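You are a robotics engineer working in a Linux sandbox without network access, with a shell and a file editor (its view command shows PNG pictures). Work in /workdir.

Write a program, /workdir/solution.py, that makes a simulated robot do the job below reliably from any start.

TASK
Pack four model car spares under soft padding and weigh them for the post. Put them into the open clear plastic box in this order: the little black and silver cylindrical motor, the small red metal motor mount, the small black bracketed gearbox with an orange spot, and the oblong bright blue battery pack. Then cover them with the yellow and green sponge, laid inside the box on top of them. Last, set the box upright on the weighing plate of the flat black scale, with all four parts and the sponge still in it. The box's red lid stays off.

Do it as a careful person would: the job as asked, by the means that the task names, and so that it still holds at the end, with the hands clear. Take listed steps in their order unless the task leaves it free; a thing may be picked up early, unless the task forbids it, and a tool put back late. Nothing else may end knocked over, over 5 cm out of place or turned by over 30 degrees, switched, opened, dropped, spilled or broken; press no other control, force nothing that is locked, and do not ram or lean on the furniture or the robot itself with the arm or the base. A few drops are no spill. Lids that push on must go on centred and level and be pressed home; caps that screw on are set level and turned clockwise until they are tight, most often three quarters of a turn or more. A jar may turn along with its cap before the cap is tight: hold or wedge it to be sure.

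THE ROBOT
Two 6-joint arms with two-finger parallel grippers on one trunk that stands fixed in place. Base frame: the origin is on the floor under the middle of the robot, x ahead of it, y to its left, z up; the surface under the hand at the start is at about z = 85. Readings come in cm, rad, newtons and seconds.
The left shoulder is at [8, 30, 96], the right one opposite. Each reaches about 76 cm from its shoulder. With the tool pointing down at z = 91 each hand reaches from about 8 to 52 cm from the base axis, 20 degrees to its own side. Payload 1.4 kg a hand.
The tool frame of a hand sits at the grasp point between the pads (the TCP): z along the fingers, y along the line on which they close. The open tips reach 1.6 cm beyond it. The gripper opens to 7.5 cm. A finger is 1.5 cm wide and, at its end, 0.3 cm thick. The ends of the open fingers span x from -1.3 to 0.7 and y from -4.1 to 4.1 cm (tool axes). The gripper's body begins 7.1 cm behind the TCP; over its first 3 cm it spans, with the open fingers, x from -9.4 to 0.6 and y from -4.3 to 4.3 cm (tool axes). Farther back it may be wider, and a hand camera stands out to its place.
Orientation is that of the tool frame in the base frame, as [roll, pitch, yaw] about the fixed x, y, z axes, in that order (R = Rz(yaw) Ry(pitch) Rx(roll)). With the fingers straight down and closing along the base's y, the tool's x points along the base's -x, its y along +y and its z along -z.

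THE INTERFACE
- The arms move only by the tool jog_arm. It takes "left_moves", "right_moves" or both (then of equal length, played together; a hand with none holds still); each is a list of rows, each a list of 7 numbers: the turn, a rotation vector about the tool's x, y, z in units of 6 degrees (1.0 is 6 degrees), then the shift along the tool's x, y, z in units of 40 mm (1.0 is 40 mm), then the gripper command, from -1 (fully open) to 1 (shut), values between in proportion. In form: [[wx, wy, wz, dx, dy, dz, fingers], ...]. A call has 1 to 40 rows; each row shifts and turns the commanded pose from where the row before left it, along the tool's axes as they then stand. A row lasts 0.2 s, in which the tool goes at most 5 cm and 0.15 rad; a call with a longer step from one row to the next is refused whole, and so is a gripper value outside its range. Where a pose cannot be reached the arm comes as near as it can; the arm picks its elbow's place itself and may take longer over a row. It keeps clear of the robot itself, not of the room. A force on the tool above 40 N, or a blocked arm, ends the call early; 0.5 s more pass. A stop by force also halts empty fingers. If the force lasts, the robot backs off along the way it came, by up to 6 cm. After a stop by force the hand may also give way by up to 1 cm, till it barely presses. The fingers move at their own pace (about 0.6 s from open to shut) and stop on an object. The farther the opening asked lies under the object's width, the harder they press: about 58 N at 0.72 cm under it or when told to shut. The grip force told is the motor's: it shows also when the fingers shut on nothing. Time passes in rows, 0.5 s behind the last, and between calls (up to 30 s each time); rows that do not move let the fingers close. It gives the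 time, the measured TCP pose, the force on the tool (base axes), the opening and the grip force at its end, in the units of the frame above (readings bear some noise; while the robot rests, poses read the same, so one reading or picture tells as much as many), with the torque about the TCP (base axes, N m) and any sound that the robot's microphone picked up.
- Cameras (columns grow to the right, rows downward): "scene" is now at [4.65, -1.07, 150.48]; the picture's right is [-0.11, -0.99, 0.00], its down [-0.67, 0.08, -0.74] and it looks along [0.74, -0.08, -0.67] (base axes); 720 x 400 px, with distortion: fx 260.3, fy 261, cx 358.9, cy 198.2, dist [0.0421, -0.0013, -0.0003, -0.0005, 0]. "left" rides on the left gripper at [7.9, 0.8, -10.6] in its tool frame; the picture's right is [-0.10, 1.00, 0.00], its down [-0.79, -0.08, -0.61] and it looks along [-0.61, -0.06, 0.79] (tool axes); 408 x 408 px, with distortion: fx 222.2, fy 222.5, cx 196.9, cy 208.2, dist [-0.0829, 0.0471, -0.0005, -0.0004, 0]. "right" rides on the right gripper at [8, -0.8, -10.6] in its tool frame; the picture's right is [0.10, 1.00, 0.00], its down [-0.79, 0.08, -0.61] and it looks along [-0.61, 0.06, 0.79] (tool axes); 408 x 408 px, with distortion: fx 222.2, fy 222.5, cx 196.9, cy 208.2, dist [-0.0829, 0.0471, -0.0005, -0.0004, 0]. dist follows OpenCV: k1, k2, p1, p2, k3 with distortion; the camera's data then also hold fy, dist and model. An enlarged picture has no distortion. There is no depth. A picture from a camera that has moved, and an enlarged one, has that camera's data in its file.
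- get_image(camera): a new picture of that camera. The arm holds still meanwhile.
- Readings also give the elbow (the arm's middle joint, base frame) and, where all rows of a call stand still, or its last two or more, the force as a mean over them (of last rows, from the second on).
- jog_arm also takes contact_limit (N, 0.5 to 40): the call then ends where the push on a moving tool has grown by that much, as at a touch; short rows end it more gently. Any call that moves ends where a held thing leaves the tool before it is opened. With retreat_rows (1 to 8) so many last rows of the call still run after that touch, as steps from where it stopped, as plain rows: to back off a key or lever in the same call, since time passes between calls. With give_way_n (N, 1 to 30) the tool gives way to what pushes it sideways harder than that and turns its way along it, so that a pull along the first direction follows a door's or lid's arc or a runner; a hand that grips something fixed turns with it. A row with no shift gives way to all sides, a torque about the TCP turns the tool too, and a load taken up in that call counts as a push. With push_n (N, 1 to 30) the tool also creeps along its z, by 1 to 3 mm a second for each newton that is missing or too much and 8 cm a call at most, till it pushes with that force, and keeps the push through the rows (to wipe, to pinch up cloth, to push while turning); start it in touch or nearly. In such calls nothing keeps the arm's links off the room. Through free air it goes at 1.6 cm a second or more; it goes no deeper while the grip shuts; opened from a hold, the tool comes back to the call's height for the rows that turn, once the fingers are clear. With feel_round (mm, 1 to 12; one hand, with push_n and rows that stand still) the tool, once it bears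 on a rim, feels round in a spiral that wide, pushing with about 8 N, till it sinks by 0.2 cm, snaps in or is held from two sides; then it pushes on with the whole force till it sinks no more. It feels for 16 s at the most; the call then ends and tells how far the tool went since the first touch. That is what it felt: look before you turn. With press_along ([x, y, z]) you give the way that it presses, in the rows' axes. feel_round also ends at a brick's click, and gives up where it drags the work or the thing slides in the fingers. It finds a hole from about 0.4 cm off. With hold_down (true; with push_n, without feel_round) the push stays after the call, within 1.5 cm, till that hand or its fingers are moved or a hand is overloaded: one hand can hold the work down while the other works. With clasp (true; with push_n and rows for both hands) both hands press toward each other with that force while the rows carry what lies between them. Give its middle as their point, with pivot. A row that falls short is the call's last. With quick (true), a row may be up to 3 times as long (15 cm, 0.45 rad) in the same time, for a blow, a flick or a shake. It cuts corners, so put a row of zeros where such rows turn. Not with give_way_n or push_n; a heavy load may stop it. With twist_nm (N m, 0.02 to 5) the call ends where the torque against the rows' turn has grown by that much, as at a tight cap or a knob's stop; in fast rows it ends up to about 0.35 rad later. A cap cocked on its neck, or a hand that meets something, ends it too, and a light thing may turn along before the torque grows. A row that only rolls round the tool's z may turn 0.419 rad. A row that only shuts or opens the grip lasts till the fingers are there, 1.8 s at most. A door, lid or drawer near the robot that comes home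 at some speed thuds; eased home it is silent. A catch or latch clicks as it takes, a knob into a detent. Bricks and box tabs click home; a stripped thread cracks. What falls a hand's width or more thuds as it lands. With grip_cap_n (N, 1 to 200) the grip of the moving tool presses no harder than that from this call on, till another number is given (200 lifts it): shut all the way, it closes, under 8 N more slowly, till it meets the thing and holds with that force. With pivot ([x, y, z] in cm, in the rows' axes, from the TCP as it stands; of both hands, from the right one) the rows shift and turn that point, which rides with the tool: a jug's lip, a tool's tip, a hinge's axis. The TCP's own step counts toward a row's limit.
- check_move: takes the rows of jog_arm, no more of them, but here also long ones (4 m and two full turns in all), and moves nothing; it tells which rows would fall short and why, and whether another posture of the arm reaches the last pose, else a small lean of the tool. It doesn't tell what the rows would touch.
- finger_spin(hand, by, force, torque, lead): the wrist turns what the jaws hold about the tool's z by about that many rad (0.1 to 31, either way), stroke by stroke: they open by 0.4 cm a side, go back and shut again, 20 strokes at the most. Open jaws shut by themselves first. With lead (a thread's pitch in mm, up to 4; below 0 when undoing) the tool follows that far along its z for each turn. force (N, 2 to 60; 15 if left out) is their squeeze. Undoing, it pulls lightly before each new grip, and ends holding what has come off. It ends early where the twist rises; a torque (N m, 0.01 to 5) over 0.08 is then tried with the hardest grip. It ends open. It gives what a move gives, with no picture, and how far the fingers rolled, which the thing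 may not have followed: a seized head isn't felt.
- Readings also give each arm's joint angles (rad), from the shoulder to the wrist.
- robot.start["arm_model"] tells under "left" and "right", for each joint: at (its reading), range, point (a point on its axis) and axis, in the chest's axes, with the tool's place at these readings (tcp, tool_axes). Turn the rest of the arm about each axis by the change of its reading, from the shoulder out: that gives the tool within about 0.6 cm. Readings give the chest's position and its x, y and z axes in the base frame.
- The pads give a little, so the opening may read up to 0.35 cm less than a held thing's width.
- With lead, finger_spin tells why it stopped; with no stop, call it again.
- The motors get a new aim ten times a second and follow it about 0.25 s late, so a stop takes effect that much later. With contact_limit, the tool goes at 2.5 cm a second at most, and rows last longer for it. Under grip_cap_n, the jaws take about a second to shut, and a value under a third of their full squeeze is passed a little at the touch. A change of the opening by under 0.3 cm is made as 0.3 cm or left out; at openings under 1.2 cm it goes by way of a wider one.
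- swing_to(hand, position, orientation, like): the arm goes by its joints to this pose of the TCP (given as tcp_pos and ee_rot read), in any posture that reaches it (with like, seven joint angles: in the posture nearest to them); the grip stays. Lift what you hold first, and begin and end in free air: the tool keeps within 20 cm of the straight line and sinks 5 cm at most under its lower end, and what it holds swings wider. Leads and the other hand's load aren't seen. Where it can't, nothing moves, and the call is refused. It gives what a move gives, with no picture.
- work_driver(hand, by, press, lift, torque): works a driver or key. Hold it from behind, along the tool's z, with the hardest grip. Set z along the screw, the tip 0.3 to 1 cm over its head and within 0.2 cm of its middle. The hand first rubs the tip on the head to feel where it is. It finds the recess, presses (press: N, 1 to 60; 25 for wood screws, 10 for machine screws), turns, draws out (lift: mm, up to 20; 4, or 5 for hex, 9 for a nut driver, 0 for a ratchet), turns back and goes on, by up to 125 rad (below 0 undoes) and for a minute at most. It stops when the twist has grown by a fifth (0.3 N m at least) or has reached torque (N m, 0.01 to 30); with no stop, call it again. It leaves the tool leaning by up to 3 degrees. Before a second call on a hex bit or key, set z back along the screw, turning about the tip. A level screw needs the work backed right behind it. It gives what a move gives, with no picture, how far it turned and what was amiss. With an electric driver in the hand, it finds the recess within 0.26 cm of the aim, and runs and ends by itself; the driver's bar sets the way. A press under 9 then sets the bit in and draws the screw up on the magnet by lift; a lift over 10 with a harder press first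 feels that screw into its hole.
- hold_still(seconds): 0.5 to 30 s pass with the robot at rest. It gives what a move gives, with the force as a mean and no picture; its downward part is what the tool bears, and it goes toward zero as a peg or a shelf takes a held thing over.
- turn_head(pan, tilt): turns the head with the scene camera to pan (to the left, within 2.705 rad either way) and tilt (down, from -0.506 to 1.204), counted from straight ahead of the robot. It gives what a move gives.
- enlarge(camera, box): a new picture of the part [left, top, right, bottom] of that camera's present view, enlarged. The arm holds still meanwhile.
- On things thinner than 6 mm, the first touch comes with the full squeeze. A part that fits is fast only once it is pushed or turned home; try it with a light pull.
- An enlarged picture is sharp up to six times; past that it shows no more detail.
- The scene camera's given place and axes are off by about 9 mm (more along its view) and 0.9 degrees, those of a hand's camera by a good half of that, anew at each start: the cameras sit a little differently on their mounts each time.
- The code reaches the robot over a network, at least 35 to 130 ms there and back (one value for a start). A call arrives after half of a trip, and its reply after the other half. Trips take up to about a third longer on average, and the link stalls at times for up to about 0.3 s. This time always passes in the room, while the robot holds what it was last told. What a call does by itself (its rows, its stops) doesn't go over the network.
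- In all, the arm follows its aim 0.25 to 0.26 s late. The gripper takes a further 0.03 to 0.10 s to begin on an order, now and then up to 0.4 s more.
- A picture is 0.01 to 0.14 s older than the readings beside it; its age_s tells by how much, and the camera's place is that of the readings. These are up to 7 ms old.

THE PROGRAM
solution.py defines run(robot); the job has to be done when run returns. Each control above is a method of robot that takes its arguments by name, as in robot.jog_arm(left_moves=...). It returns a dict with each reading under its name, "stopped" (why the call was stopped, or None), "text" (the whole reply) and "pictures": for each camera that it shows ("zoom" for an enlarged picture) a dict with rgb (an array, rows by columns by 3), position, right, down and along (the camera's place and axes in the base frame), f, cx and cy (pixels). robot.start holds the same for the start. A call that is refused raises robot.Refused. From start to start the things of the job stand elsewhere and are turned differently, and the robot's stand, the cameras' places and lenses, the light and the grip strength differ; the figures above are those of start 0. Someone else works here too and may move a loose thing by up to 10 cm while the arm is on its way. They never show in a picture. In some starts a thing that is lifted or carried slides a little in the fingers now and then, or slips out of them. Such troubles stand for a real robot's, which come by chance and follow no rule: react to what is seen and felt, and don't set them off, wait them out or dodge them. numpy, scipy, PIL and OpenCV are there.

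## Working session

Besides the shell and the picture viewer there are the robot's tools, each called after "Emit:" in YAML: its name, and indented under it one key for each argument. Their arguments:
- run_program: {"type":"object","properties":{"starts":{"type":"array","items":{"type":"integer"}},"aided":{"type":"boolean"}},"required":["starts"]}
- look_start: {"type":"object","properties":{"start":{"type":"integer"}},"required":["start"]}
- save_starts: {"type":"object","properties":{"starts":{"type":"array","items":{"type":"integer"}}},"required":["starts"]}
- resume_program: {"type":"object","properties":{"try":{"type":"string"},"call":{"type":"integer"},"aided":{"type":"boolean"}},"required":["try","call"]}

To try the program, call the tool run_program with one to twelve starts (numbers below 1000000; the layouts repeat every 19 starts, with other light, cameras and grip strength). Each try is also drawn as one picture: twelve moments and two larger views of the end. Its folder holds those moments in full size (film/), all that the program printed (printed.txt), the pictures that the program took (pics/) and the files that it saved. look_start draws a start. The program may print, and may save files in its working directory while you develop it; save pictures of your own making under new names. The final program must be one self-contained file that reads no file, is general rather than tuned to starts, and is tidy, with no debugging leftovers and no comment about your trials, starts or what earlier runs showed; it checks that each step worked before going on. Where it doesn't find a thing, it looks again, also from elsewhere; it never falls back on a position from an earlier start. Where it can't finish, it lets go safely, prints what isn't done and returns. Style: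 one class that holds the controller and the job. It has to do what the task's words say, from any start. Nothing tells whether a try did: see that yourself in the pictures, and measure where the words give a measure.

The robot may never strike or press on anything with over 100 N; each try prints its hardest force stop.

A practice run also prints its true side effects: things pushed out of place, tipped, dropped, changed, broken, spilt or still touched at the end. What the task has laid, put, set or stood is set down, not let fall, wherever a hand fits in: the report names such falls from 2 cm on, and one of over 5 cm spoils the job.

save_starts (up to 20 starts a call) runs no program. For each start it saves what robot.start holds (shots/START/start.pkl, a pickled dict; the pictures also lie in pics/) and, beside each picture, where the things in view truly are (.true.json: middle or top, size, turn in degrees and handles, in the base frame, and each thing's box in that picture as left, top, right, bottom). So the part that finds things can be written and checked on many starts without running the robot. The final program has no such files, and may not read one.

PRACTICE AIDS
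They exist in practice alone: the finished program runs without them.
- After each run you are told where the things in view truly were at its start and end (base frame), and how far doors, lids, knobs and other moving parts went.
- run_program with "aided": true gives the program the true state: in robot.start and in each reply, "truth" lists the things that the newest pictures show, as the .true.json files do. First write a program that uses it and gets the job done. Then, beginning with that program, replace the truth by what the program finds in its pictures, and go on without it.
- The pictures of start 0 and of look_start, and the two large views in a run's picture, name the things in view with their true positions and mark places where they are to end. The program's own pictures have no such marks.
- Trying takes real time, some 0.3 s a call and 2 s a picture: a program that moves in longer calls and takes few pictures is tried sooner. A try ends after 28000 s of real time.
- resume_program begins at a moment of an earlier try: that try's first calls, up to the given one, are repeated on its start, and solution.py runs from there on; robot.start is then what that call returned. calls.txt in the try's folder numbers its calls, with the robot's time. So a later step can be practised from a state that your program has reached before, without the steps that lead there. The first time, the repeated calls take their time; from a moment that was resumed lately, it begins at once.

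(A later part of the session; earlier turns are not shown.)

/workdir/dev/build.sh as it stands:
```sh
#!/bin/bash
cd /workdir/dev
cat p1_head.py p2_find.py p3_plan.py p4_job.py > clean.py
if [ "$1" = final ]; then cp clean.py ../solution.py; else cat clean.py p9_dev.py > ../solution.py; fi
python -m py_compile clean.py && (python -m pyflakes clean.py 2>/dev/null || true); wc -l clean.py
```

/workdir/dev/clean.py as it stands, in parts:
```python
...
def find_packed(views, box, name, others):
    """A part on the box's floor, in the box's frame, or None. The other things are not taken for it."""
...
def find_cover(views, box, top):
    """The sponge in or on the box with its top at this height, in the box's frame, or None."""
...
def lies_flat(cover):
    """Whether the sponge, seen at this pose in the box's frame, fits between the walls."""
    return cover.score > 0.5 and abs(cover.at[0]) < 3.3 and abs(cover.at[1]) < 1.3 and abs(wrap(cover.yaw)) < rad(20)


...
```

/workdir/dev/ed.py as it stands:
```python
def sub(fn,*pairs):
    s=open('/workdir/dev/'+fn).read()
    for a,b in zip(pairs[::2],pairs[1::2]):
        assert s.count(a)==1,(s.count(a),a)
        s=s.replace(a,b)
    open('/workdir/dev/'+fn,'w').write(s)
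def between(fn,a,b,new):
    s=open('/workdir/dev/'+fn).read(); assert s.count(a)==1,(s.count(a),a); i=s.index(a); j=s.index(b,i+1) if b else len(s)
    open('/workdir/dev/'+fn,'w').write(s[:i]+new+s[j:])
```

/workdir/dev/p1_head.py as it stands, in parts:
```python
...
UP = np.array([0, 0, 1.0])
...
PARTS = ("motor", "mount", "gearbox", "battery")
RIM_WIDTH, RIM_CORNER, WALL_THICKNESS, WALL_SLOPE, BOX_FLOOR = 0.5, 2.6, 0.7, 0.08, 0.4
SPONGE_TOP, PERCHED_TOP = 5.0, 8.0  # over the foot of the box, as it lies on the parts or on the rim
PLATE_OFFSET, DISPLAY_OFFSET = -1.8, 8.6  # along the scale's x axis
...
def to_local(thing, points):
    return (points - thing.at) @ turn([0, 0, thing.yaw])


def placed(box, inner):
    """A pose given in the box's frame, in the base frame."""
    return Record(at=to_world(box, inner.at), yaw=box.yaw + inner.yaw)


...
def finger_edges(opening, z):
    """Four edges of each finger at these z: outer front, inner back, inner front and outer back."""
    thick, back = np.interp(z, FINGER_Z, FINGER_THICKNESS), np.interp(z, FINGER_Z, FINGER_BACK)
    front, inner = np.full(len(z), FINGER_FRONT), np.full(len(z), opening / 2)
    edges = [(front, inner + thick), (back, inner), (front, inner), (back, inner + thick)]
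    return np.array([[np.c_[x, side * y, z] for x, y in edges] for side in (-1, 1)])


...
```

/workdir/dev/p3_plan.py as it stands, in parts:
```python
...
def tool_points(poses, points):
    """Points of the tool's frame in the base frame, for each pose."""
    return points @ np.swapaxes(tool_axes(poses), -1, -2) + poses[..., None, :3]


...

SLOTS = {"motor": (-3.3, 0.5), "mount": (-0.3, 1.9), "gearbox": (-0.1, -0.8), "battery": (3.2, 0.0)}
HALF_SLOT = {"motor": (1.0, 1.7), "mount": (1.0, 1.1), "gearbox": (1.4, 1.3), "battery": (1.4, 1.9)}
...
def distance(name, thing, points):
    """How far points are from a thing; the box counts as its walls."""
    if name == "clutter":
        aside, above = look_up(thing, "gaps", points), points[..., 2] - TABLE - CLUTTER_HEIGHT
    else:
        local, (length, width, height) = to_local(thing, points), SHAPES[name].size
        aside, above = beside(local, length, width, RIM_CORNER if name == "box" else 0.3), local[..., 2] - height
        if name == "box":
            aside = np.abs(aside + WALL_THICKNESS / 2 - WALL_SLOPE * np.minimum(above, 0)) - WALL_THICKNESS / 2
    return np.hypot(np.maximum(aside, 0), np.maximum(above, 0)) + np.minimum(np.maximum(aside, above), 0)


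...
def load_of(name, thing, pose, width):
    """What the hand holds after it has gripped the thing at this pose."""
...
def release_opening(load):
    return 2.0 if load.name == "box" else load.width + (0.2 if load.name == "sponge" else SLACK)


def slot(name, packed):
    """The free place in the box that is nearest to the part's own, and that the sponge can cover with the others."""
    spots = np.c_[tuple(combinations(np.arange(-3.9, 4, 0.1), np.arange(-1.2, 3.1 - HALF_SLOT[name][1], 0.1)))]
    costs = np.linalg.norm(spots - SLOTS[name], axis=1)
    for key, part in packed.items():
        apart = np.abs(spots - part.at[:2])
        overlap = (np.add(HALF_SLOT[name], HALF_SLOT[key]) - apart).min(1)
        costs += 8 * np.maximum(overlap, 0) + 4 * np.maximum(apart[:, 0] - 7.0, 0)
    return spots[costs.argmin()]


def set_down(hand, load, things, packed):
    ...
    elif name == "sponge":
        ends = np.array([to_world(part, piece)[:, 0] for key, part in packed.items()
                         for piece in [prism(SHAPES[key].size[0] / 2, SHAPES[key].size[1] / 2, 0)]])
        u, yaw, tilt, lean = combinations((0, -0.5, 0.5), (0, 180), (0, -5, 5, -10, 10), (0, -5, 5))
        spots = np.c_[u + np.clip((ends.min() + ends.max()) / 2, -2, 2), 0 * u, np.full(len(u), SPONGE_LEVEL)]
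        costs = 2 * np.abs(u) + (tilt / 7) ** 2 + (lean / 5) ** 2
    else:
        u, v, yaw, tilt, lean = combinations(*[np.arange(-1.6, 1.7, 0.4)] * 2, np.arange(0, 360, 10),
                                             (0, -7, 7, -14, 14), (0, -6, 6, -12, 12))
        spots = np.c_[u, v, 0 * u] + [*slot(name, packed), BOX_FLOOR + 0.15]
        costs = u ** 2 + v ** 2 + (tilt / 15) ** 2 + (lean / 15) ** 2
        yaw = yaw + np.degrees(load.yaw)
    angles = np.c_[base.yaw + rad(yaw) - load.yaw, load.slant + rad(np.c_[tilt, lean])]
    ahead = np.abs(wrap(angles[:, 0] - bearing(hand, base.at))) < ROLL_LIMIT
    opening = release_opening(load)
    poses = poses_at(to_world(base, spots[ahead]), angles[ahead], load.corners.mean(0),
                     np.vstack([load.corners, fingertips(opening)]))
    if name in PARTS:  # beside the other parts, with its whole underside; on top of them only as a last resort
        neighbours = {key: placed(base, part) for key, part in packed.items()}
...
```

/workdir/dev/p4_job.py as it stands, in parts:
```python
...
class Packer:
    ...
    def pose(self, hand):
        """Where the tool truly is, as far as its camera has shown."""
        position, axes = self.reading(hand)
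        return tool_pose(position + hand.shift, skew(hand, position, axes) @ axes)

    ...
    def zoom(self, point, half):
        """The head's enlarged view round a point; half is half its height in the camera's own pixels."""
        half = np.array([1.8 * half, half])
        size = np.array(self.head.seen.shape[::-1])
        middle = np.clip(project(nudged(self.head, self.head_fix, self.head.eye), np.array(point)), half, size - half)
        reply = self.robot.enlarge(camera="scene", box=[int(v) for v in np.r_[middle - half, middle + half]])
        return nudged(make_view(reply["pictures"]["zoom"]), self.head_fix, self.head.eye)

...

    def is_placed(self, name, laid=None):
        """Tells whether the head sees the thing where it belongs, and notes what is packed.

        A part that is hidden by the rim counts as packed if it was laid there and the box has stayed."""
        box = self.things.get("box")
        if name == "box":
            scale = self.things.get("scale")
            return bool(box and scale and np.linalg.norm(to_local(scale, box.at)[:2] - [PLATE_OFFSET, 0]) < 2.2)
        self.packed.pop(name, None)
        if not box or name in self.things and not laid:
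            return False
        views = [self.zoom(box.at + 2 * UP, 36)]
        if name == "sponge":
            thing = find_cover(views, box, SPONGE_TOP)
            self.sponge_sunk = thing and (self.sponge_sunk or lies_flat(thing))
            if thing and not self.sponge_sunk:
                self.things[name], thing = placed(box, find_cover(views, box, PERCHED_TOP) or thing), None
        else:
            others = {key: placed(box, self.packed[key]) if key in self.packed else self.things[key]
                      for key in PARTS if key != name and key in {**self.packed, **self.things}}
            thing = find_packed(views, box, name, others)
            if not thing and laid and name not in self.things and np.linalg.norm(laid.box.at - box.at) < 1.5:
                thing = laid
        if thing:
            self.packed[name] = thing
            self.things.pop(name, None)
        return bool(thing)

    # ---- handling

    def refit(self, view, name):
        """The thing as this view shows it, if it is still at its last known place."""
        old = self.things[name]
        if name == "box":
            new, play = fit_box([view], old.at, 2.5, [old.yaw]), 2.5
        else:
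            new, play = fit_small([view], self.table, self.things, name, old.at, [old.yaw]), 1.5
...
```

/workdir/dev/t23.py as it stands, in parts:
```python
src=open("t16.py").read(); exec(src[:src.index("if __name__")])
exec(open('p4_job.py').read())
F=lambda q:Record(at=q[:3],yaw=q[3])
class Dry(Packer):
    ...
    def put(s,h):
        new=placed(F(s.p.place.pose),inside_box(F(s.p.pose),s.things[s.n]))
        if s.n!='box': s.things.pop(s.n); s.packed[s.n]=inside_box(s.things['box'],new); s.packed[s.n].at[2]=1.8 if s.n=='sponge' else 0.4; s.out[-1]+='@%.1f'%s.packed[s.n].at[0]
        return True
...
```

```bash
cd /workdir/dev; python - <<'E'
from ed import *
between('p4_job.py','    def is_placed(self, name, laid=None):','    # ---- handling','''    def see_packed(self, views, name):
        """The part as these views show it on the box's floor, or None."""
        box = self.things["box"]
        others = {key: placed(box, self.packed[key]) if key in self.packed else self.things[key]
                  for key in PARTS if key != name and key in {**self.packed, **self.things}}
        return find_packed(views, box, name, others)

    def see_cover(self, views):
        """The sponge as these views show it inside the box, or None. One that rests on the rim is noted as a thing."""
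        box = self.things["box"]
        cover = find_cover(views, box, SPONGE_TOP)
        self.sponge_sunk = cover and (self.sponge_sunk or lies_flat(cover))
        if cover and not self.sponge_sunk:
            self.things["sponge"] = placed(box, find_cover(views, box, PERCHED_TOP) or cover)
        return cover if self.sponge_sunk else None

    def is_placed(self, name, laid=None):
        """Tells whether the head sees the thing where it belongs, and notes where the packed things lie.

        A part that is hidden by the rim counts as packed if it was laid there and the box has stayed."""
        box = self.things.get("box")
        if name == "box":
            scale = self.things.get("scale")
            return bool(box and scale and np.linalg.norm(to_local(scale, box.at)[:2] - [PLATE_OFFSET, 0]) < 2.2)
        self.packed.pop(name, None)
        if not box or name in self.things and not laid:
            return False
        views = [self.zoom(box.at + 2 * UP, 36)]
        thing = self.see_cover(views) if name == "sponge" else self.see_packed(views, name)
        if not thing and name in PARTS and laid and name not in self.things:
            thing = laid if np.linalg.norm(laid.box.at - box.at) < 1.5 else None
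        if thing:
            self.packed[name] = thing
            self.things.pop(name, None)
        for earlier in PARTS[:PARTS.index(name)] if name in PARTS else ():
            self.packed[earlier] = self.see_packed(views, earlier) or self.packed[earlier]
        return bool(thing)

''')
E
./build.sh; sed -i "s/s.out\[-1\]+='@%.1f'%s.packed\[s.n\].at\[0\]/s.out[-1]+='@%.1f,%.1f'%tuple(s.packed[s.n].at[:2])/" t23.py; (timeout 570 python t23.py 0 1 2 3 4 5 6 7 8 9 > /tmp/o1.txt 2>&1 &  timeout 570 python t23.py 10 11 12 13 14 15 16 17 18 > /tmp/o2.txt 2>&1; wait); cat /tmp/o1.txt /tmp/o2.txt
```

```text
1521 clean.py
0 motL0.0/0.0>7@-3.3,0.5 mouL0.2/0.2@-0.3,1.5 geaL3.6/2.6>2@0.3,-0.2 batL1.8/1.1@3.4,0.6 spoR2.7/2.2@0.2,-0.0 boxR0.2/0.1 40s
1 motL0.0/0.0>9@-3.3,0.5 mouL0.7/0.4>1@-0.3,1.6 geaL3.9/3.0>1@-0.4,-0.1 batL1.5/0.8>5@3.0,0.6 spoR6.9/3.6@0.4,0.1 boxL0.8/0.0 35s
2 motL0.0/0.0>2@-3.3,0.5 mouL0.2/0.2>3@-0.3,1.5 geaL3.7/2.7>1@-0.2,-0.6 batL0.7/0.7@3.0,0.4 spoR2.2/2.2@-0.1,0.0 boxR0.1/0.0 40s
3 motL0.0/0.0>5@-3.3,0.5 mouL0.2/0.2>5@-0.3,1.5 geaL3.5/3.2>1@-0.2,-0.6 batL0.6/0.6>4@3.0,0.4 spoR2.2/2.2@-0.1,0.0 boxR0.1/0.0 40s
4 motL0.0/0.0>7@-3.3,0.5 mouL0.2/0.2>6@-0.3,1.5 geaL1.9/1.6@-0.2,-0.7 batL0.8/0.7>4@3.0,0.4 spoR2.3/2.2@-0.1,0.0 boxR0.1/0.0 30s
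5 motL0.0/0.0>5@-3.3,0.5 mouL0.2/0.2@-0.3,1.5 geaL3.4/2.9>1@0.2,-0.2 batL3.8/3.2@3.7,0.2 spoR2.2/2.2@0.6,-0.0 boxR0.1/0.0 39s
6 motL0.0/0.0>1@-3.3,0.5 mouL0.2/0.2>2@-0.3,1.5 geaL1.5/1.1@-0.4,-0.7 batL0.7/0.6>4@3.1,0.6 spoR2.2/2.2@0.1,-0.0 boxR0.1/0.0 32s
7 motR0.0/0.0>8@-3.3,0.5 mouL0.3/0.2@-0.3,1.5 geaL5.8/2.8>3@-0.1,-0.2 batL1.0/1.0>3@3.3,0.4 spoR2.2/2.2>2@-0.1,0.0 boxR0.1/0.1 37s
8 motL0.0/0.0>1@-3.3,0.5 mouL0.2/0.2@-0.3,1.5 geaL1.3/1.3>6@-0.4,-0.7 batL1.6/0.9>2@2.9,0.4 spoR2.2/2.2>7@0.0,-0.0 boxR0.0/0.0 20s
9 motL0.9/0.8@-2.9,0.6 mouR0.9/0.3>5@0.1,1.9 geaL2.1/1.8>4@0.0,-0.2 batL1.7/1.7>5@3.3,0.3 spoR2.2/2.2@0.1,-0.0 boxR0.0/0.0 20s
10 motL1.4/1.3>3@-2.8,0.1 mouL1.2/1.0@0.1,1.4 FETCH3.7(43,12,42) geaL2.0/1.7@1.1,-1.0 batL1.2/1.2>4@4.0,-0.0 DRAG5.4(63,-13,156) spoR3.2/2.8@0.5,0.0 boxL0.6/0.1 135s
11 motL0.0/0.0>4@-3.3,0.5 mouL0.2/0.2>3@-0.3,1.5 geaL4.8/2.9>4@0.0,-0.2 batL0.9/0.8@3.5,0.6 spoR2.2/2.2@0.3,-0.0 boxR0.1/0.0 20s
12 motL0.0/0.0>4@-3.3,0.5 mouL0.2/0.2>4@-0.3,1.5 geaL1.2/1.1>3@-0.2,-0.9 batL0.6/0.6>4@3.0,0.4 spoR2.2/2.2@-0.1,0.0 boxR0.1/0.0 29s
13 motL0.4/0.4>7@-3.3,0.9 mouL0.7/0.4>1@-0.3,1.6 geaL3.9/2.6>3@0.0,-0.1 batL1.4/1.4@3.3,0.5 spoR2.3/2.2@0.2,0.0 boxR0.1/0.1 35s
14 FETCH0.8(43,2,-43) motL0.3/0.3>1@-3.3,0.6 mouL0.2/0.2>2@-0.3,1.5 geaL2.1/0.7>1@0.1,-0.8 batL1.0/1.0>1@3.3,-0.0 DRAG5.6(63,-19,69) FETCH8.5(44,3,-13) spoR6.6/3.8>3@0.2,-0.1 boxR1.4/0.6 102s
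15 motL0.0/0.0>3@-3.3,0.5 mouL0.6/0.0@-0.3,1.9 geaL0.4/0.3@-0.2,-0.8 batL0.9/0.8>4@3.1,0.6 spoR2.2/2.2@0.1,-0.0 boxR0.1/0.0 11s
16 motL0.5/0.4@-2.9,0.9 mouR2.4/0.5>2@-0.3,1.7 geaL1.9/1.9@-0.4,-0.6 batL1.4/1.4>7@2.9,0.5 spoR2.2/2.2@0.1,0.0 boxR0.2/0.2 30s
17 motL0.0/0.0>1@-3.3,0.5 mouL0.9/0.0@-0.3,1.9 geaL1.8/1.6>1@-0.2,-0.1 batL0.6/0.6>5@3.0,0.4 spoR2.2/2.2@-0.1,0.0 boxR0.1/0.0 12s
18 motL0.2/0.0>1@-3.3,0.5 mouL0.2/0.2>6@-0.3,1.5 geaL1.2/0.9@-0.2,-0.9 batL0.9/0.8>1@3.5,0.6 spoR2.2/2.2@0.3,-0.0 boxR0.1/0.0 19s
```

```bash
cd /workdir/dev; python - <<'E'
from ed import *
sub('p3_plan.py',
'''            aside = np.abs(aside + WALL_THICKNESS / 2 - WALL_SLOPE * np.minimum(above, 0)) - WALL_THICKNESS / 2
''','''            depth = np.clip(-above, 0, height)
            aside = np.abs(aside + WALL_THICKNESS / 2 + WALL_SLOPE * depth) - WALL_THICKNESS / 2 * (1 - depth / height)
''',
'"mount": (-0.3, 1.9)','"mount": (-0.2, 2.1)',
'3.1 - HALF_SLOT','3.3 - HALF_SLOT',
'''(0, -7, 7, -14, 14), (0, -6, 6, -12, 12))''','''(0, -8, 8, -16, 16, -24), (0, -6, 6, -12, 12))''',
'''costs = u ** 2 + v ** 2 + (tilt / 15) ** 2 + (lean / 15) ** 2''','''costs = u ** 2 + v ** 2 + (tilt / 22) ** 2 + (lean / 15) ** 2''')
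s=open('t23.py').read()
s=s.replace("""        new=placed(F(s.p.place.pose)""","""        if s.n in PARTS:
            ld=load_of(s.n,s.things[s.n],s.p.pose,s.p.width); pts=tool_points(s.p.place.pose,np.vstack([ld.corners,finger_edges(release_opening(ld),np.linspace(1.6,-6.5,16)).reshape(-1,3)]))
            s.out[-1]+='[g%.1f w%.1f t%.0f]'%(min([distance(k,placed(s.things['box'],q),pts).min() for k,q in s.packed.items()]+[9]),distance('box',s.things['box'],pts).min(),np.degrees(s.p.place.pose[4]-s.p.pose[4]))
        new=placed(F(s.p.place.pose)""")
open('t23.py','w').write(s)
E
./build.sh; (timeout 570 python t23.py 0 1 2 3 5 7 9 11 13 17 > /tmp/o1.txt 2>&1 &  timeout 570 python t23.py 10 14 16 4 8 18 > /tmp/o2.txt 2>&1; wait); cat /tmp/o1.txt /tmp/o2.txt
```

```text
1522 clean.py
0 motL0.0/0.0>7[g9.0 w0.7 t0]@-3.3,0.5 mouL0.2/0.1[g0.8 w0.6 t0]@-0.2,2.1 geaL1.7/0.7>2[g0.4 w0.8 t-16]@-0.1,-0.1 batL1.3/0.6[g0.5 w0.8 t-8]@3.5,0.6 spoR2.6/2.1@0.2,-0.0 boxR0.2/0.1 17s
1 motL0.0/0.0>9[g9.0 w0.7 t0]@-3.3,0.5 mouL0.6/0.2>1[g0.8 w0.6 t-8]@-0.2,2.3 geaL2.2/1.3>1[g0.4 w0.8 t-16]@-0.1,-0.1 batL1.4/0.6>5[g0.6 w0.8 t-8]@3.4,0.6 spoR6.8/4.3@0.4,0.1 boxL0.8/0.0 13s
2 motL0.0/0.0>2[g9.0 w0.7 t0]@-3.3,0.5 mouL0.2/0.1>3[g0.8 w0.6 t0]@-0.2,2.1 geaL2.1/1.1>1[g0.4 w0.4 t-8]@-0.2,-0.2 batL0.7/0.7[g0.7 w0.6 t8]@3.4,0.3 spoR2.1/2.1@0.2,-0.0 boxR0.1/0.0 14s
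3 motL0.0/0.0>5[g9.0 w0.7 t0]@-3.3,0.5 mouL0.2/0.1>5[g0.8 w0.6 t0]@-0.2,2.1 geaL1.2/0.9[g0.4 w0.8 t-16]@-0.2,-0.1 batL0.6/0.6>4[g0.3 w0.6 t0]@3.0,0.4 spoR2.1/2.1@-0.1,0.0 boxR0.1/0.0 11s
5 motL0.0/0.0>5[g9.0 w0.7 t0]@-3.3,0.5 mouL0.2/0.1[g0.8 w0.6 t0]@-0.2,2.1 geaL1.4/0.9>1[g0.4 w0.8 t-16]@-0.2,-0.1 batL2.4/1.9[g0.3 w0.6 t0]@3.7,0.4 spoR2.1/2.1@0.6,-0.0 boxR0.1/0.0 17s
7 motR0.0/0.0>8[g9.0 w0.7 t0]@-3.3,0.5 mouL0.2/0.1[g0.8 w0.6 t0]@-0.2,2.1 geaL2.8/2.0>2[g0.4 w0.3 t-16]@-0.2,-0.1 batL1.0/1.0>3[g0.6 w0.8 t0]@3.3,0.4 spoR2.1/2.1>2@0.0,0.0 boxR0.1/0.1 11s
9 motL0.8/0.6[g9.0 w0.6 t-8]@-2.9,1.0 mouR0.8/0.2>5[g0.5 w0.7 t0]@0.2,2.1 geaL1.8/1.4>4[g0.5 w0.5 t-8]@0.0,-0.2 batL1.5/1.5>5[g0.4 w0.6 t8]@3.3,0.2 spoR2.1/2.1@0.1,-0.0 boxR0.0/0.0 18s
11 motL0.0/0.0>4[g9.0 w0.7 t0]@-3.3,0.5 mouL0.2/0.1>3[g0.8 w0.6 t0]@-0.2,2.1 geaL2.5/1.8>2[g0.2 w0.6 t-16]@-0.1,0.3 batL0.7/0.7[g0.5 w0.6 t8]@3.4,0.3 spoR2.1/2.1@0.2,-0.0 boxR0.1/0.0 11s
13 motL0.3/0.3>7[g9.0 w0.7 t8]@-2.9,0.4 mouL0.7/0.2>1[g0.7 w0.6 t0]@0.2,2.1 geaL3.0/1.6>3[g0.5 w0.8 t-16]@0.0,-0.1 batL1.5/1.5[g0.3 w0.6 t8]@3.3,0.2 spoR2.2/2.1@0.1,-0.0 boxR0.1/0.1 21s
17 motL0.0/0.0>1[g9.0 w0.7 t0]@-3.3,0.5 mouL0.9/0.2[g0.6 w0.6 t8]@-0.2,1.9 geaL1.2/0.9>1[g0.5 w0.8 t-16]@-0.2,-0.1 batL0.6/0.6>5[g0.3 w0.6 t0]@3.0,0.4 spoR2.1/2.1@-0.1,0.0 boxR0.1/0.0 11s
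10 motL1.2/1.2>3[g9.0 w0.5 t8]@-3.0,0.1 mouL1.6/1.4[g0.4 w0.4 t8]@0.1,1.5 FETCH3.0(43,12,42) geaL1.3/1.0[g0.4 w0.9 t8]@0.7,-0.7 batL0.6/0.6>4[g0.4 w0.8 t-8]@3.9,-0.2 DRAG5.4(63,-13,156) spoR3.2/2.8@0.3,0.0 boxL0.6/0.1 90s
14 FETCH0.7(43,2,-43) motL0.2/0.2>1[g9.0 w0.6 t-8]@-3.3,0.6 mouL0.3/0.2>2[g0.5 w0.8 t0]@-0.2,1.7 geaL1.9/0.5>1[g0.5 w0.7 t-8]@0.1,-0.7 batL0.7/0.7>1[g0.4 w0.6 t-8]@3.5,0.2 DRAG5.6(63,-19,69) FETCH8.5(44,3,-13) spoR6.6/3.8>3@0.6,-0.1 boxR1.4/0.6 88s
16 motL0.5/0.4[g9.0 w0.6 t0]@-2.9,0.9 mouR2.2/0.3>2[g0.5 w0.5 t0]@-0.2,2.1 geaL1.5/1.5[g0.3 w0.6 t-8]@-0.4,-0.6 batL1.4/1.4>7[g0.4 w0.6 t8]@2.9,0.2 spoR2.1/2.1@-0.1,-0.0 boxR0.2/0.2 19s
4 motL0.0/0.0>7[g9.0 w0.7 t0]@-3.3,0.5 mouL0.2/0.1>6[g0.8 w0.6 t0]@-0.2,2.1 geaL0.8/0.5[g0.4 w0.9 t-8]@-0.2,-0.2 batL0.8/0.7>4[g0.3 w0.6 t0]@3.0,0.4 spoR2.2/2.1@-0.1,0.0 boxR0.1/0.0 10s
8 motL0.0/0.0>1[g9.0 w0.7 t0]@-3.3,0.5 mouL0.2/0.1[g0.8 w0.6 t0]@-0.2,2.1 geaL0.6/0.6>6[g0.6 w0.7 t0]@-0.2,-0.8 batL1.7/1.0>2[g0.6 w0.6 t0]@3.3,0.5 spoR2.1/2.1>7@0.3,-0.0 boxR0.0/0.0 12s
18 motL0.2/0.0>1[g9.0 w0.7 t0]@-3.3,0.5 mouL0.2/0.1>6[g0.8 w0.6 t0]@-0.2,2.1 geaL0.7/0.3[g0.5 w0.7 t0]@-0.2,-0.8 batL0.8/0.7>1[g0.4 w0.5 t-8]@3.1,0.6 spoR2.1/2.1@0.2,-0.0 boxR0.1/0.0 10s
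```

```bash
cd /workdir/dev; python - <<'E'
from ed import *
sub('p3_plan.py','"motor": (-3.3, 0.5)','"motor": (-3.4, 0.5)','"battery": (3.2, 0.0)','"battery": (3.5, 0.2)')
E
./build.sh
```

```text
1522 clean.py
```

Emit:
run_program:
  starts: [191,200,204,206,201,197,195,199,190,207]
  aided: true

```text
start 191: the program ran to its end; ended at 348 s after 212 calls; force stops 0; side effects: none; picture: runs/022_start191/film.png
truly, at the start (base frame, cm): brushless motor middle [49.7, 31.8, 85.8], turned 88.0 degrees; food box middle [51.8, 6.4, 88.0], turned -89.0 degrees; motor mount middle [68.2, 17.6, 85.5], turned 68.0 degrees; small bracketed gearbox middle [62.7, 18.4, 85.6], turned -153.0 degrees; small battery pack middle [58.1, 31.3, 85.5], turned -63.0 degrees; sponge middle [59.7, -24.6, 86.6]; scale pan top [69.2, 5.0, 86.8], turned 90.0 degrees
truly, at the end (base frame, cm): brushless motor middle [69.6, 8.0, 88.0], turned 93.0 degrees; food box middle [68.8, 4.9, 89.8], turned -95.0 degrees; small battery pack middle [68.4, 1.3, 87.7], turned -6.0 degrees; sponge middle [68.7, 4.2, 90.1]
truly, parts that move: scale tare button slides from 0 (shut) to 2 (open) mm: -0 at the start, -0 to -0 on the way, -0 at the end; front right wheel turns from 0 (shut) to 360 (open) degrees: -0 at the start, -0 to -0 on the way, -0 at the end; front left wheel turns from 0 (shut) to 360 (open) degrees: -0 at the start, -0 to -0 on the way, -0 at the end; battery strap turns from 0 (shut) to 180 (open) degrees: 180 at the start, 180 to 180 on the way, 180 at the end; rear right wheel turns from 0 (shut) to 360 (open) degrees: -0 at the start, -0 to -0 on the way, -0 at the end; radio power switch slides from 0 (shut) to 10 (open) mm: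 0 at the start, 0 to 0 on the way, 0 at the end; steering stick turns from 0 (shut) to 25 (open) degrees: -0 at the start, -0 to -0 on the way, -0 at the end; throttle stick turns from 0 (shut) to 25 (open) degrees: 0 at the start, 0 to 0 on the way, 0 at the end

start 200: the program ran to its end; ended at 504 s after 266 calls; force stops 0; side effects: none; picture: runs/022_start200/film.png
truly, at the start (base frame, cm): brushless motor middle [39.8, 10.4, 85.8], turned 44.0 degrees; food box middle [51.7, -6.3, 88.0], turned -48.0 degrees; motor mount middle [59.8, 17.5, 85.5], turned 120.0 degrees; small bracketed gearbox middle [50.7, 7.8, 85.6], turned -45.0 degrees; small battery pack middle [51.6, 23.2, 85.5], turned 117.0 degrees; sponge middle [74.7, -18.0, 86.6]; scale pan top [66.6, 3.0, 86.8], turned 135.0 degrees; pickup body shell middle [69.6, 35.0, 88.8], turned -45.0 degrees; scale tare button middle [70.1, 14.2, 86.9], slid to -0.0 (shut 0.0, open 0.2); scale middle [67.9, 4.2, 85.9], turned 135.0 degrees
truly, at the end (base frame, cm): brushless motor middle [64.7, -0.1, 88.0], turned 129.0 degrees; food box middle [66.7, 2.3, 89.8], turned 45.0 degrees; small bracketed gearbox middle [64.3, 2.2, 87.8], turned -45.0 degrees; sponge middle [67.0, 2.6, 90.1]
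truly, parts that move: scale tare button slides from 0 (shut) to 2 (open) mm: -0 at the start, -0 to -0 on the way, -0 at the end; throttle stick turns from 0 (shut) to 25 (open) degrees: 0 at the start, 0 to 0 on the way, 0 at the end; radio power switch slides from 0 (shut) to 10 (open) mm: 0 at the start, 0 to 0 on the way, 0 at the end; steering stick turns from 0 (shut) to 25 (open) degrees: -0 at the start, -0 to -0 on the way, -0 at the end; front right wheel turns from 0 (shut) to 360 (open) degrees: -0 at the start, -0 to -0 on the way, -0 at the end

start 204: the program ran to its end; ended at 1592 s after 623 calls; force stops 1, the hardest at 40 N; side effects: none; picture: runs/022_start204/film.png
truly, at the start (base frame, cm): brushless motor middle [43.3, 12.7, 85.8], turned 22.0 degrees; food box middle [54.7, -9.1, 88.0], turned -53.0 degrees; motor mount middle [53.9, 22.7, 85.5], turned -35.0 degrees; small bracketed gearbox middle [47.1, 8.3, 85.6], turned 28.0 degrees; small battery pack middle [47.7, 16.3, 85.5], turned -166.0 degrees; sponge middle [76.7, -24.9, 86.6]; scale pan top [66.6, 3.0, 86.8], turned 135.0 degrees; pickup body shell middle [69.6, 35.0, 88.8], turned -45.0 degrees; scale tare button middle [70.1, 14.2, 86.9], slid to -0.0 (shut 0.0, open 0.2); scale middle [67.9, 4.2, 85.9], turned 135.0 degrees
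truly, at the end (base frame, cm): food box middle [44.4, 6.8, 88.9], turned 155.0 degrees; small bracketed gearbox middle [49.0, 7.6, 85.6], turned 46.0 degrees; small battery pack middle [46.6, 5.7, 86.7], turned -23.0 degrees; sponge middle [45.5, 5.9, 89.7]; scale pan top [66.6, 3.0, 86.8], turned 135.0 degrees
truly, parts that move: scale tare button slides from 0 (shut) to 2 (open) mm: -0 at the start, -0 to -0 on the way, -0 at the end; throttle stick turns from 0 (shut) to 25 (open) degrees: 0 at the start, 0 to 0 on the way, 0 at the end; radio power switch slides from 0 (shut) to 10 (open) mm: 0 at the start, 0 to 0 on the way, 0 at the end; steering stick turns from 0 (shut) to 25 (open) degrees: -0 at the start, -0 to -0 on the way, -0 at the end; front right wheel turns from 0 (shut) to 360 (open) degrees: -0 at the start, -0 to -0 on the way, -0 at the end; steering tie rod turns from 0 (shut) to 30 (open) degrees: -0 at the start, -0 to -0 on the way, -0 at the end
Not done: box, sponge (the box could not be brought to its place).

start 206: the program ran to its end; ended at 349 s after 212 calls; force stops 0; side effects: none; picture: runs/022_start206/film.png
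truly, at the start (base frame, cm): brushless motor middle [48.8, 12.0, 85.8], turned -67.0 degrees; food box middle [42.5, -10.7, 88.0], turned -81.0 degrees; motor mount middle [53.5, 1.1, 85.5], turned -20.0 degrees; small bracketed gearbox middle [55.3, 9.0, 85.6], turned 105.0 degrees; small battery pack middle [40.0, 10.4, 85.5], turned -92.0 degrees; sponge middle [57.9, -34.0, 86.6]; scale pan top [59.2, -10.0, 86.8], turned 90.0 degrees; scale middle [61.0, -10.0, 85.9], turned 90.0 degrees; scale tare button middle [69.6, -4.5, 86.9], slid to -0.0 (shut 0.0, open 0.2)
truly, at the end (base frame, cm): brushless motor middle [60.9, -6.4, 88.0], turned -85.0 degrees; food box middle [59.4, -9.5, 89.8], turned -90.0 degrees; motor mount middle [61.4, -9.1, 87.7], turned -88.0 degrees; small bracketed gearbox middle [58.8, -9.8, 87.8], turned 86.0 degrees; sponge middle [59.5, -10.1, 90.1]; scale pan top [59.2, -10.0, 86.8], turned 90.0 degrees
truly, parts that move: scale tare button slides from 0 (shut) to 2 (open) mm: -0 at the start, -0 to -0 on the way, -0 at the end; front right wheel turns from 0 (shut) to 360 (open) degrees: -0 at the start, -0 to -0 on the way, -0 at the end; radio power switch slides from 0 (shut) to 10 (open) mm: 0 at the start, 0 to 0 on the way, 0 at the end; steering stick turns from 0 (shut) to 25 (open) degrees: -0 at the start, -0 to -0 on the way, -0 at the end; front left wheel turns from 0 (shut) to 360 (open) degrees: -0 at the start, -0 to -0 on the way, -0 at the end; battery strap turns from 0 (shut) to 180 (open) degrees: 180 at the start, 180 to 180 on the way, 180 at the end; rear right wheel turns from 0 (shut) to 360 (open) degrees: -0 at the start, -0 to -0 on the way, -0 at the end; throttle stick turns from 0 (shut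) to 25 (open) degrees: 0 at the start, 0 to 0 on the way, 0 at the end

start 201: the program ran to its end; ended at 350 s after 204 calls; force stops 0; side effects: none; picture: runs/022_start201/film.png
truly, at the start (base frame, cm): brushless motor middle [41.3, 14.1, 85.8], turned 180.0 degrees; food box middle [45.0, -5.0, 88.0], turned -90.0 degrees; motor mount middle [49.0, 17.7, 85.5], turned 33.0 degrees; small bracketed gearbox middle [68.0, 17.2, 85.6], turned 1.0 degrees; small battery pack middle [47.1, 12.4, 85.5], turned -22.0 degrees; sponge middle [51.3, -29.2, 86.6]; scale pan top [59.2, -5.0, 86.8], turned 90.0 degrees; scale middle [61.0, -5.0, 85.9], turned 90.0 degrees; scale tare button middle [69.6, 0.5, 86.9], slid to -0.0 (shut 0.0, open 0.2); front right wheel middle [73.1, -58.0, 96.6], turned to -0.0 degrees (shut 0.0, open 360.0); light kit lead middle [74.3, -58.5, 85.9], turned -90.0 degrees
truly, at the end (base frame, cm): brushless motor middle [59.8, -1.1, 88.0], turned -79.0 degrees; food box middle [59.2, -4.7, 89.8], turned -89.0 degrees; motor mount middle [61.4, -4.2, 87.7], turned 93.0 degrees; small bracketed gearbox middle [58.6, -4.5, 87.8], turned 8.0 degrees; small battery pack middle [59.7, -7.9, 87.7], turned -3.0 degrees; sponge middle [59.4, -4.4, 90.1]
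truly, parts that move: scale tare button slides from 0 (shut) to 2 (open) mm: -0 at the start, -0 to -0 on the way, -0 at the end; front right wheel turns from 0 (shut) to 360 (open) degrees: -0 at the start, -0 to -0 on the way, -0 at the end; throttle stick turns from 0 (shut) to 25 (open) degrees: 0 at the start, 0 to 0 on the way, 0 at the end; radio power switch slides from 0 (shut) to 10 (open) mm: 0 at the start, 0 to 0 on the way, 0 at the end; front left wheel turns from 0 (shut) to 360 (open) degrees: -0 at the start, -0 to -0 on the way, -0 at the end; battery strap turns from 0 (shut) to 180 (open) degrees: 180 at the start, 180 to 180 on the way, 180 at the end; steering tie rod turns from 0 (shut) to 30 (open) degrees: -0 at the start, -0 to -0 on the way, -0 at the end; left steering knuckle turns from 0 (shut) to 28 (open) degrees: 0 at the start, 0 to 0 on the way, 0 at the end

start 197: the program ran to its end; ended at 342 s after 202 calls; force stops 0; side effects: none; picture: runs/022_start197/film.png
truly, at the start (base frame, cm): brushless motor middle [39.0, 5.5, 85.8], turned 114.0 degrees; food box middle [42.2, -9.9, 88.0], turned -96.0 degrees; motor mount middle [52.6, 3.0, 85.5], turned 70.0 degrees; small bracketed gearbox middle [62.9, 2.8, 85.6], turned 93.0 degrees; small battery pack middle [43.7, 2.3, 85.5], turned -69.0 degrees; sponge middle [45.3, -25.7, 86.6]; scale pan top [59.2, -10.0, 86.8], turned 90.0 degrees; scale middle [61.0, -10.0, 85.9], turned 90.0 degrees
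truly, at the end (base frame, cm): brushless motor middle [60.2, -6.0, 88.0], turned 100.0 degrees; food box middle [59.6, -9.3, 89.8], turned -89.0 degrees; motor mount middle [62.0, -9.4, 87.7], turned 91.0 degrees; small bracketed gearbox middle [59.5, -9.8, 87.8], turned 90.0 degrees; small battery pack middle [60.2, -13.7, 87.7], turned -5.0 degrees; sponge middle [59.8, -10.2, 90.1]; scale pan top [59.2, -10.0, 86.8], turned 90.0 degrees
truly, parts that move: scale tare button slides from 0 (shut) to 2 (open) mm: -0 at the start, -0 to -0 on the way, -0 at the end; front right wheel turns from 0 (shut) to 360 (open) degrees: -0 at the start, -0 to -0 on the way, -0 at the end; battery strap turns from 0 (shut) to 180 (open) degrees: 180 at the start, 180 to 180 on the way, 180 at the end; front left wheel turns from 0 (shut) to 360 (open) degrees: -0 at the start, -0 to -0 on the way, -0 at the end; steering tie rod turns from 0 (shut) to 30 (open) degrees: -0 at the start, -0 to -0 on the way, -0 at the end; throttle stick turns from 0 (shut) to 25 (open) degrees: 0 at the start, 0 to 0 on the way, 0 at the end; steering stick turns from 0 (shut) to 25 (open) degrees: -0 at the start, -0 to -0 on the way, -0 at the end; radio power switch slides from 0 (shut) to 10 (open) mm: 0 at the start, 0 to 0 on the way, 0 at the end

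start 195: the program ran to its end; ended at 366 s after 213 calls; force stops 0; side effects: none; picture: runs/022_start195/film.png
truly, at the start (base frame, cm): brushless motor middle [40.2, 18.0, 85.8], turned 135.0 degrees; food box middle [45.0, -5.0, 88.0], turned -90.0 degrees; motor mount middle [49.1, 12.8, 85.5], turned -2.0 degrees; small bracketed gearbox middle [64.9, 19.0, 85.6], turned -3.0 degrees; small battery pack middle [46.2, 8.0, 85.5], turned -156.0 degrees; sponge middle [52.8, -29.3, 86.6]; scale pan top [59.2, -5.0, 86.8], turned 90.0 degrees; scale middle [61.0, -5.0, 85.9], turned 90.0 degrees; scale tare button middle [69.6, 0.5, 86.9], slid to -0.0 (shut 0.0, open 0.2); front right wheel middle [73.1, -58.0, 96.6], turned to -0.0 degrees (shut 0.0, open 360.0)
truly, at the end (base frame, cm): brushless motor middle [59.8, -1.3, 88.0], turned 101.0 degrees; food box middle [59.3, -4.7, 89.8], turned -90.0 degrees; motor mount middle [60.8, -4.6, 87.7], turned 91.0 degrees; small bracketed gearbox middle [58.1, -4.9, 87.8], turned -1.0 degrees; small battery pack middle [59.0, -8.1, 87.7], turned 178.0 degrees; sponge middle [59.2, -4.7, 90.1]
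truly, parts that move: scale tare button slides from 0 (shut) to 2 (open) mm: -0 at the start, -0 to -0 on the way, -0 at the end; front right wheel turns from 0 (shut) to 360 (open) degrees: -0 at the start, -0 to -0 on the way, -0 at the end; front left wheel turns from 0 (shut) to 360 (open) degrees: -0 at the start, -0 to -0 on the way, -0 at the end; battery strap turns from 0 (shut) to 180 (open) degrees: 180 at the start, 180 to 180 on the way, 180 at the end; steering tie rod turns from 0 (shut) to 30 (open) degrees: -0 at the start, -0 to -0 on the way, -0 at the end; left steering knuckle turns from 0 (shut) to 28 (open) degrees: 0 at the start, 0 to 0 on the way, 0 at the end; radio power switch slides from 0 (shut) to 10 (open) mm: 0 at the start, 0 to 0 on the way, 0 at the end; throttle stick turns from 0 (shut) to 25 (open) degrees: 0 at the start, 0 to 0 on the way, 0 at the end

start 199: the program ran to its end; ended at 340 s after 195 calls; force stops 0; side effects: none; picture: runs/022_start199/film.png
truly, at the start (base frame, cm): brushless motor middle [57.4, 11.1, 85.8], turned 32.0 degrees; food box middle [45.0, -10.0, 88.0], turned -90.0 degrees; motor mount middle [42.1, 2.0, 85.5], turned 152.0 degrees; small bracketed gearbox middle [60.0, 17.2, 85.6], turned -13.0 degrees; small battery pack middle [42.7, 12.8, 85.5], turned 138.0 degrees; sponge middle [58.0, -32.8, 86.6]; scale pan top [59.2, -10.0, 86.8], turned 90.0 degrees; scale middle [61.0, -10.0, 85.9], turned 90.0 degrees; scale tare button middle [69.6, -4.5, 86.9], slid to -0.0 (shut 0.0, open 0.2)
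truly, at the end (base frame, cm): brushless motor middle [59.8, -6.3, 88.0], turned 79.0 degrees; food box middle [59.3, -9.4, 89.8], turned -90.0 degrees; motor mount middle [61.5, -9.5, 87.7], turned 179.0 degrees; small bracketed gearbox middle [58.9, -9.9, 87.8], turned 2.0 degrees; small battery pack middle [59.3, -13.3, 87.7], turned 174.0 degrees; sponge middle [59.3, -10.3, 90.1]; scale pan top [59.2, -10.0, 86.8], turned 90.0 degrees
truly, parts that move: scale tare button slides from 0 (shut) to 2 (open) mm: -0 at the start, -0 to -0 on the way, -0 at the end; radio power switch slides from 0 (shut) to 10 (open) mm: 0 at the start, 0 to 0 on the way, 0 at the end; front right wheel turns from 0 (shut) to 360 (open) degrees: -0 at the start, -0 to -0 on the way, -0 at the end; steering stick turns from 0 (shut) to 25 (open) degrees: -0 at the start, -0 to -0 on the way, -0 at the end; throttle stick turns from 0 (shut) to 25 (open) degrees: 0 at the start, 0 to 0 on the way, 0 at the end; battery strap turns from 0 (shut) to 180 (open) degrees: 180 at the start, 180 to 180 on the way, 180 at the end; front left wheel turns from 0 (shut) to 360 (open) degrees: -0 at the start, -0 to -0 on the way, -0 at the end; steering tie rod turns from 0 (shut) to 30 (open) degrees: -0 at the start, -0 to -0 on the way, -0 at the end

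start 190: the program ran to its end; ended at 366 s after 206 calls; force stops 0; side effects: none; picture: runs/022_start190/film.png
truly, at the start (base frame, cm): brushless motor middle [39.8, 16.2, 85.8], turned 22.0 degrees; food box middle [45.0, 0.0, 88.0], turned -90.0 degrees; motor mount middle [50.1, 17.5, 85.5], turned -106.0 degrees; small bracketed gearbox middle [66.3, 19.0, 85.6], turned -36.0 degrees; small battery pack middle [61.4, 25.8, 85.5], turned -133.0 degrees; sponge middle [49.2, -14.7, 86.6]; scale pan top [59.2, 0.0, 86.8], turned 90.0 degrees; scale middle [61.0, 0.0, 85.9], turned 90.0 degrees; scale tare button middle [69.6, 5.5, 86.9], slid to -0.0 (shut 0.0, open 0.2); front right wheel middle [73.1, -53.0, 96.6], turned to -0.0 degrees (shut 0.0, open 360.0)
truly, at the end (base frame, cm): brushless motor middle [58.8, 2.9, 88.0], turned 93.0 degrees; food box middle [58.6, -0.1, 89.8], turned -91.0 degrees; sponge middle [58.4, -0.7, 90.1]; scale pan top [59.2, 0.0, 86.8], turned 90.0 degrees
truly, parts that move: scale tare button slides from 0 (shut) to 2 (open) mm: -0 at the start, -0 to -0 on the way, -0 at the end; front right wheel turns from 0 (shut) to 360 (open) degrees: -0 at the start, -0 to -0 on the way, -0 at the end; throttle stick turns from 0 (shut) to 25 (open) degrees: 0 at the start, 0 to 0 on the way, 0 at the end; radio power switch slides from 0 (shut) to 10 (open) mm: 0 at the start, 0 to 0 on the way, 0 at the end; steering stick turns from 0 (shut) to 25 (open) degrees: -0 at the start, -0 to -0 on the way, -0 at the end; battery strap turns from 0 (shut) to 180 (open) degrees: 180 at the start, 180 to 180 on the way, 180 at the end; front left wheel turns from 0 (shut) to 360 (open) degrees: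 -0 at the start, -0 to -0 on the way, -0 at the end

start 207: the program ran to its end; ended at 385 s after 221 calls; force stops 0; side effects: none; picture: runs/022_start207/film.png
truly, at the start (base frame, cm): brushless motor middle [46.4, 8.4, 85.8], turned -74.0 degrees; food box middle [43.5, -6.7, 88.0], turned 90.0 degrees; motor mount middle [53.2, 6.7, 85.5], turned 178.0 degrees; small bracketed gearbox middle [63.1, 12.4, 85.6], turned 101.0 degrees; small battery pack middle [41.9, 16.9, 85.5], turned -99.0 degrees; sponge middle [52.3, -27.2, 86.6]; scale pan top [59.2, -5.0, 86.8], turned 90.0 degrees; scale middle [61.0, -5.0, 85.9], turned 90.0 degrees; scale tare button middle [69.6, 0.5, 86.9], slid to -0.0 (shut 0.0, open 0.2); front right wheel middle [73.1, -58.0, 96.6], turned to -0.0 degrees (shut 0.0, open 360.0); light kit lead middle [74.3, -58.5, 85.9], turned -90.0 degrees
truly, at the end (base frame, cm): brushless motor middle [59.3, -1.2, 88.0], turned -82.0 degrees; food box middle [59.0, -4.6, 89.8], turned 89.0 degrees; motor mount middle [60.3, -4.4, 87.7], turned -91.0 degrees; small bracketed gearbox middle [57.7, -4.6, 87.8], turned 87.0 degrees; small battery pack middle [59.5, -8.7, 87.7], turned -13.0 degrees; sponge middle [58.8, -5.4, 90.1]; scale pan top [59.2, -5.0, 86.8], turned 90.0 degrees
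truly, parts that move: scale tare button slides from 0 (shut) to 2 (open) mm: -0 at the start, -0 to -0 on the way, -0 at the end; front right wheel turns from 0 (shut) to 360 (open) degrees: -0 at the start, -0 to -0 on the way, -0 at the end; battery strap turns from 0 (shut) to 180 (open) degrees: 180 at the start, 180 to 180 on the way, 180 at the end; front left wheel turns from 0 (shut) to 360 (open) degrees: -0 at the start, -0 to -0 on the way, -0 at the end; rear right wheel turns from 0 (shut) to 360 (open) degrees: -0 at the start, -0 to -0 on the way, -0 at the end; charger mode key slides from 0 (shut) to 1 (open) mm: -0 at the start, -0 to -0 on the way, -0 at the end; steering tie rod turns from 0 (shut) to 30 (open) degrees: -0 at the start, -0 to -0 on the way, -0 at the end; steering servo arm turns from 0 (shut) to 30 (open) degrees: 0 at the start, 0 to 0 on the way, 0 at the end
```

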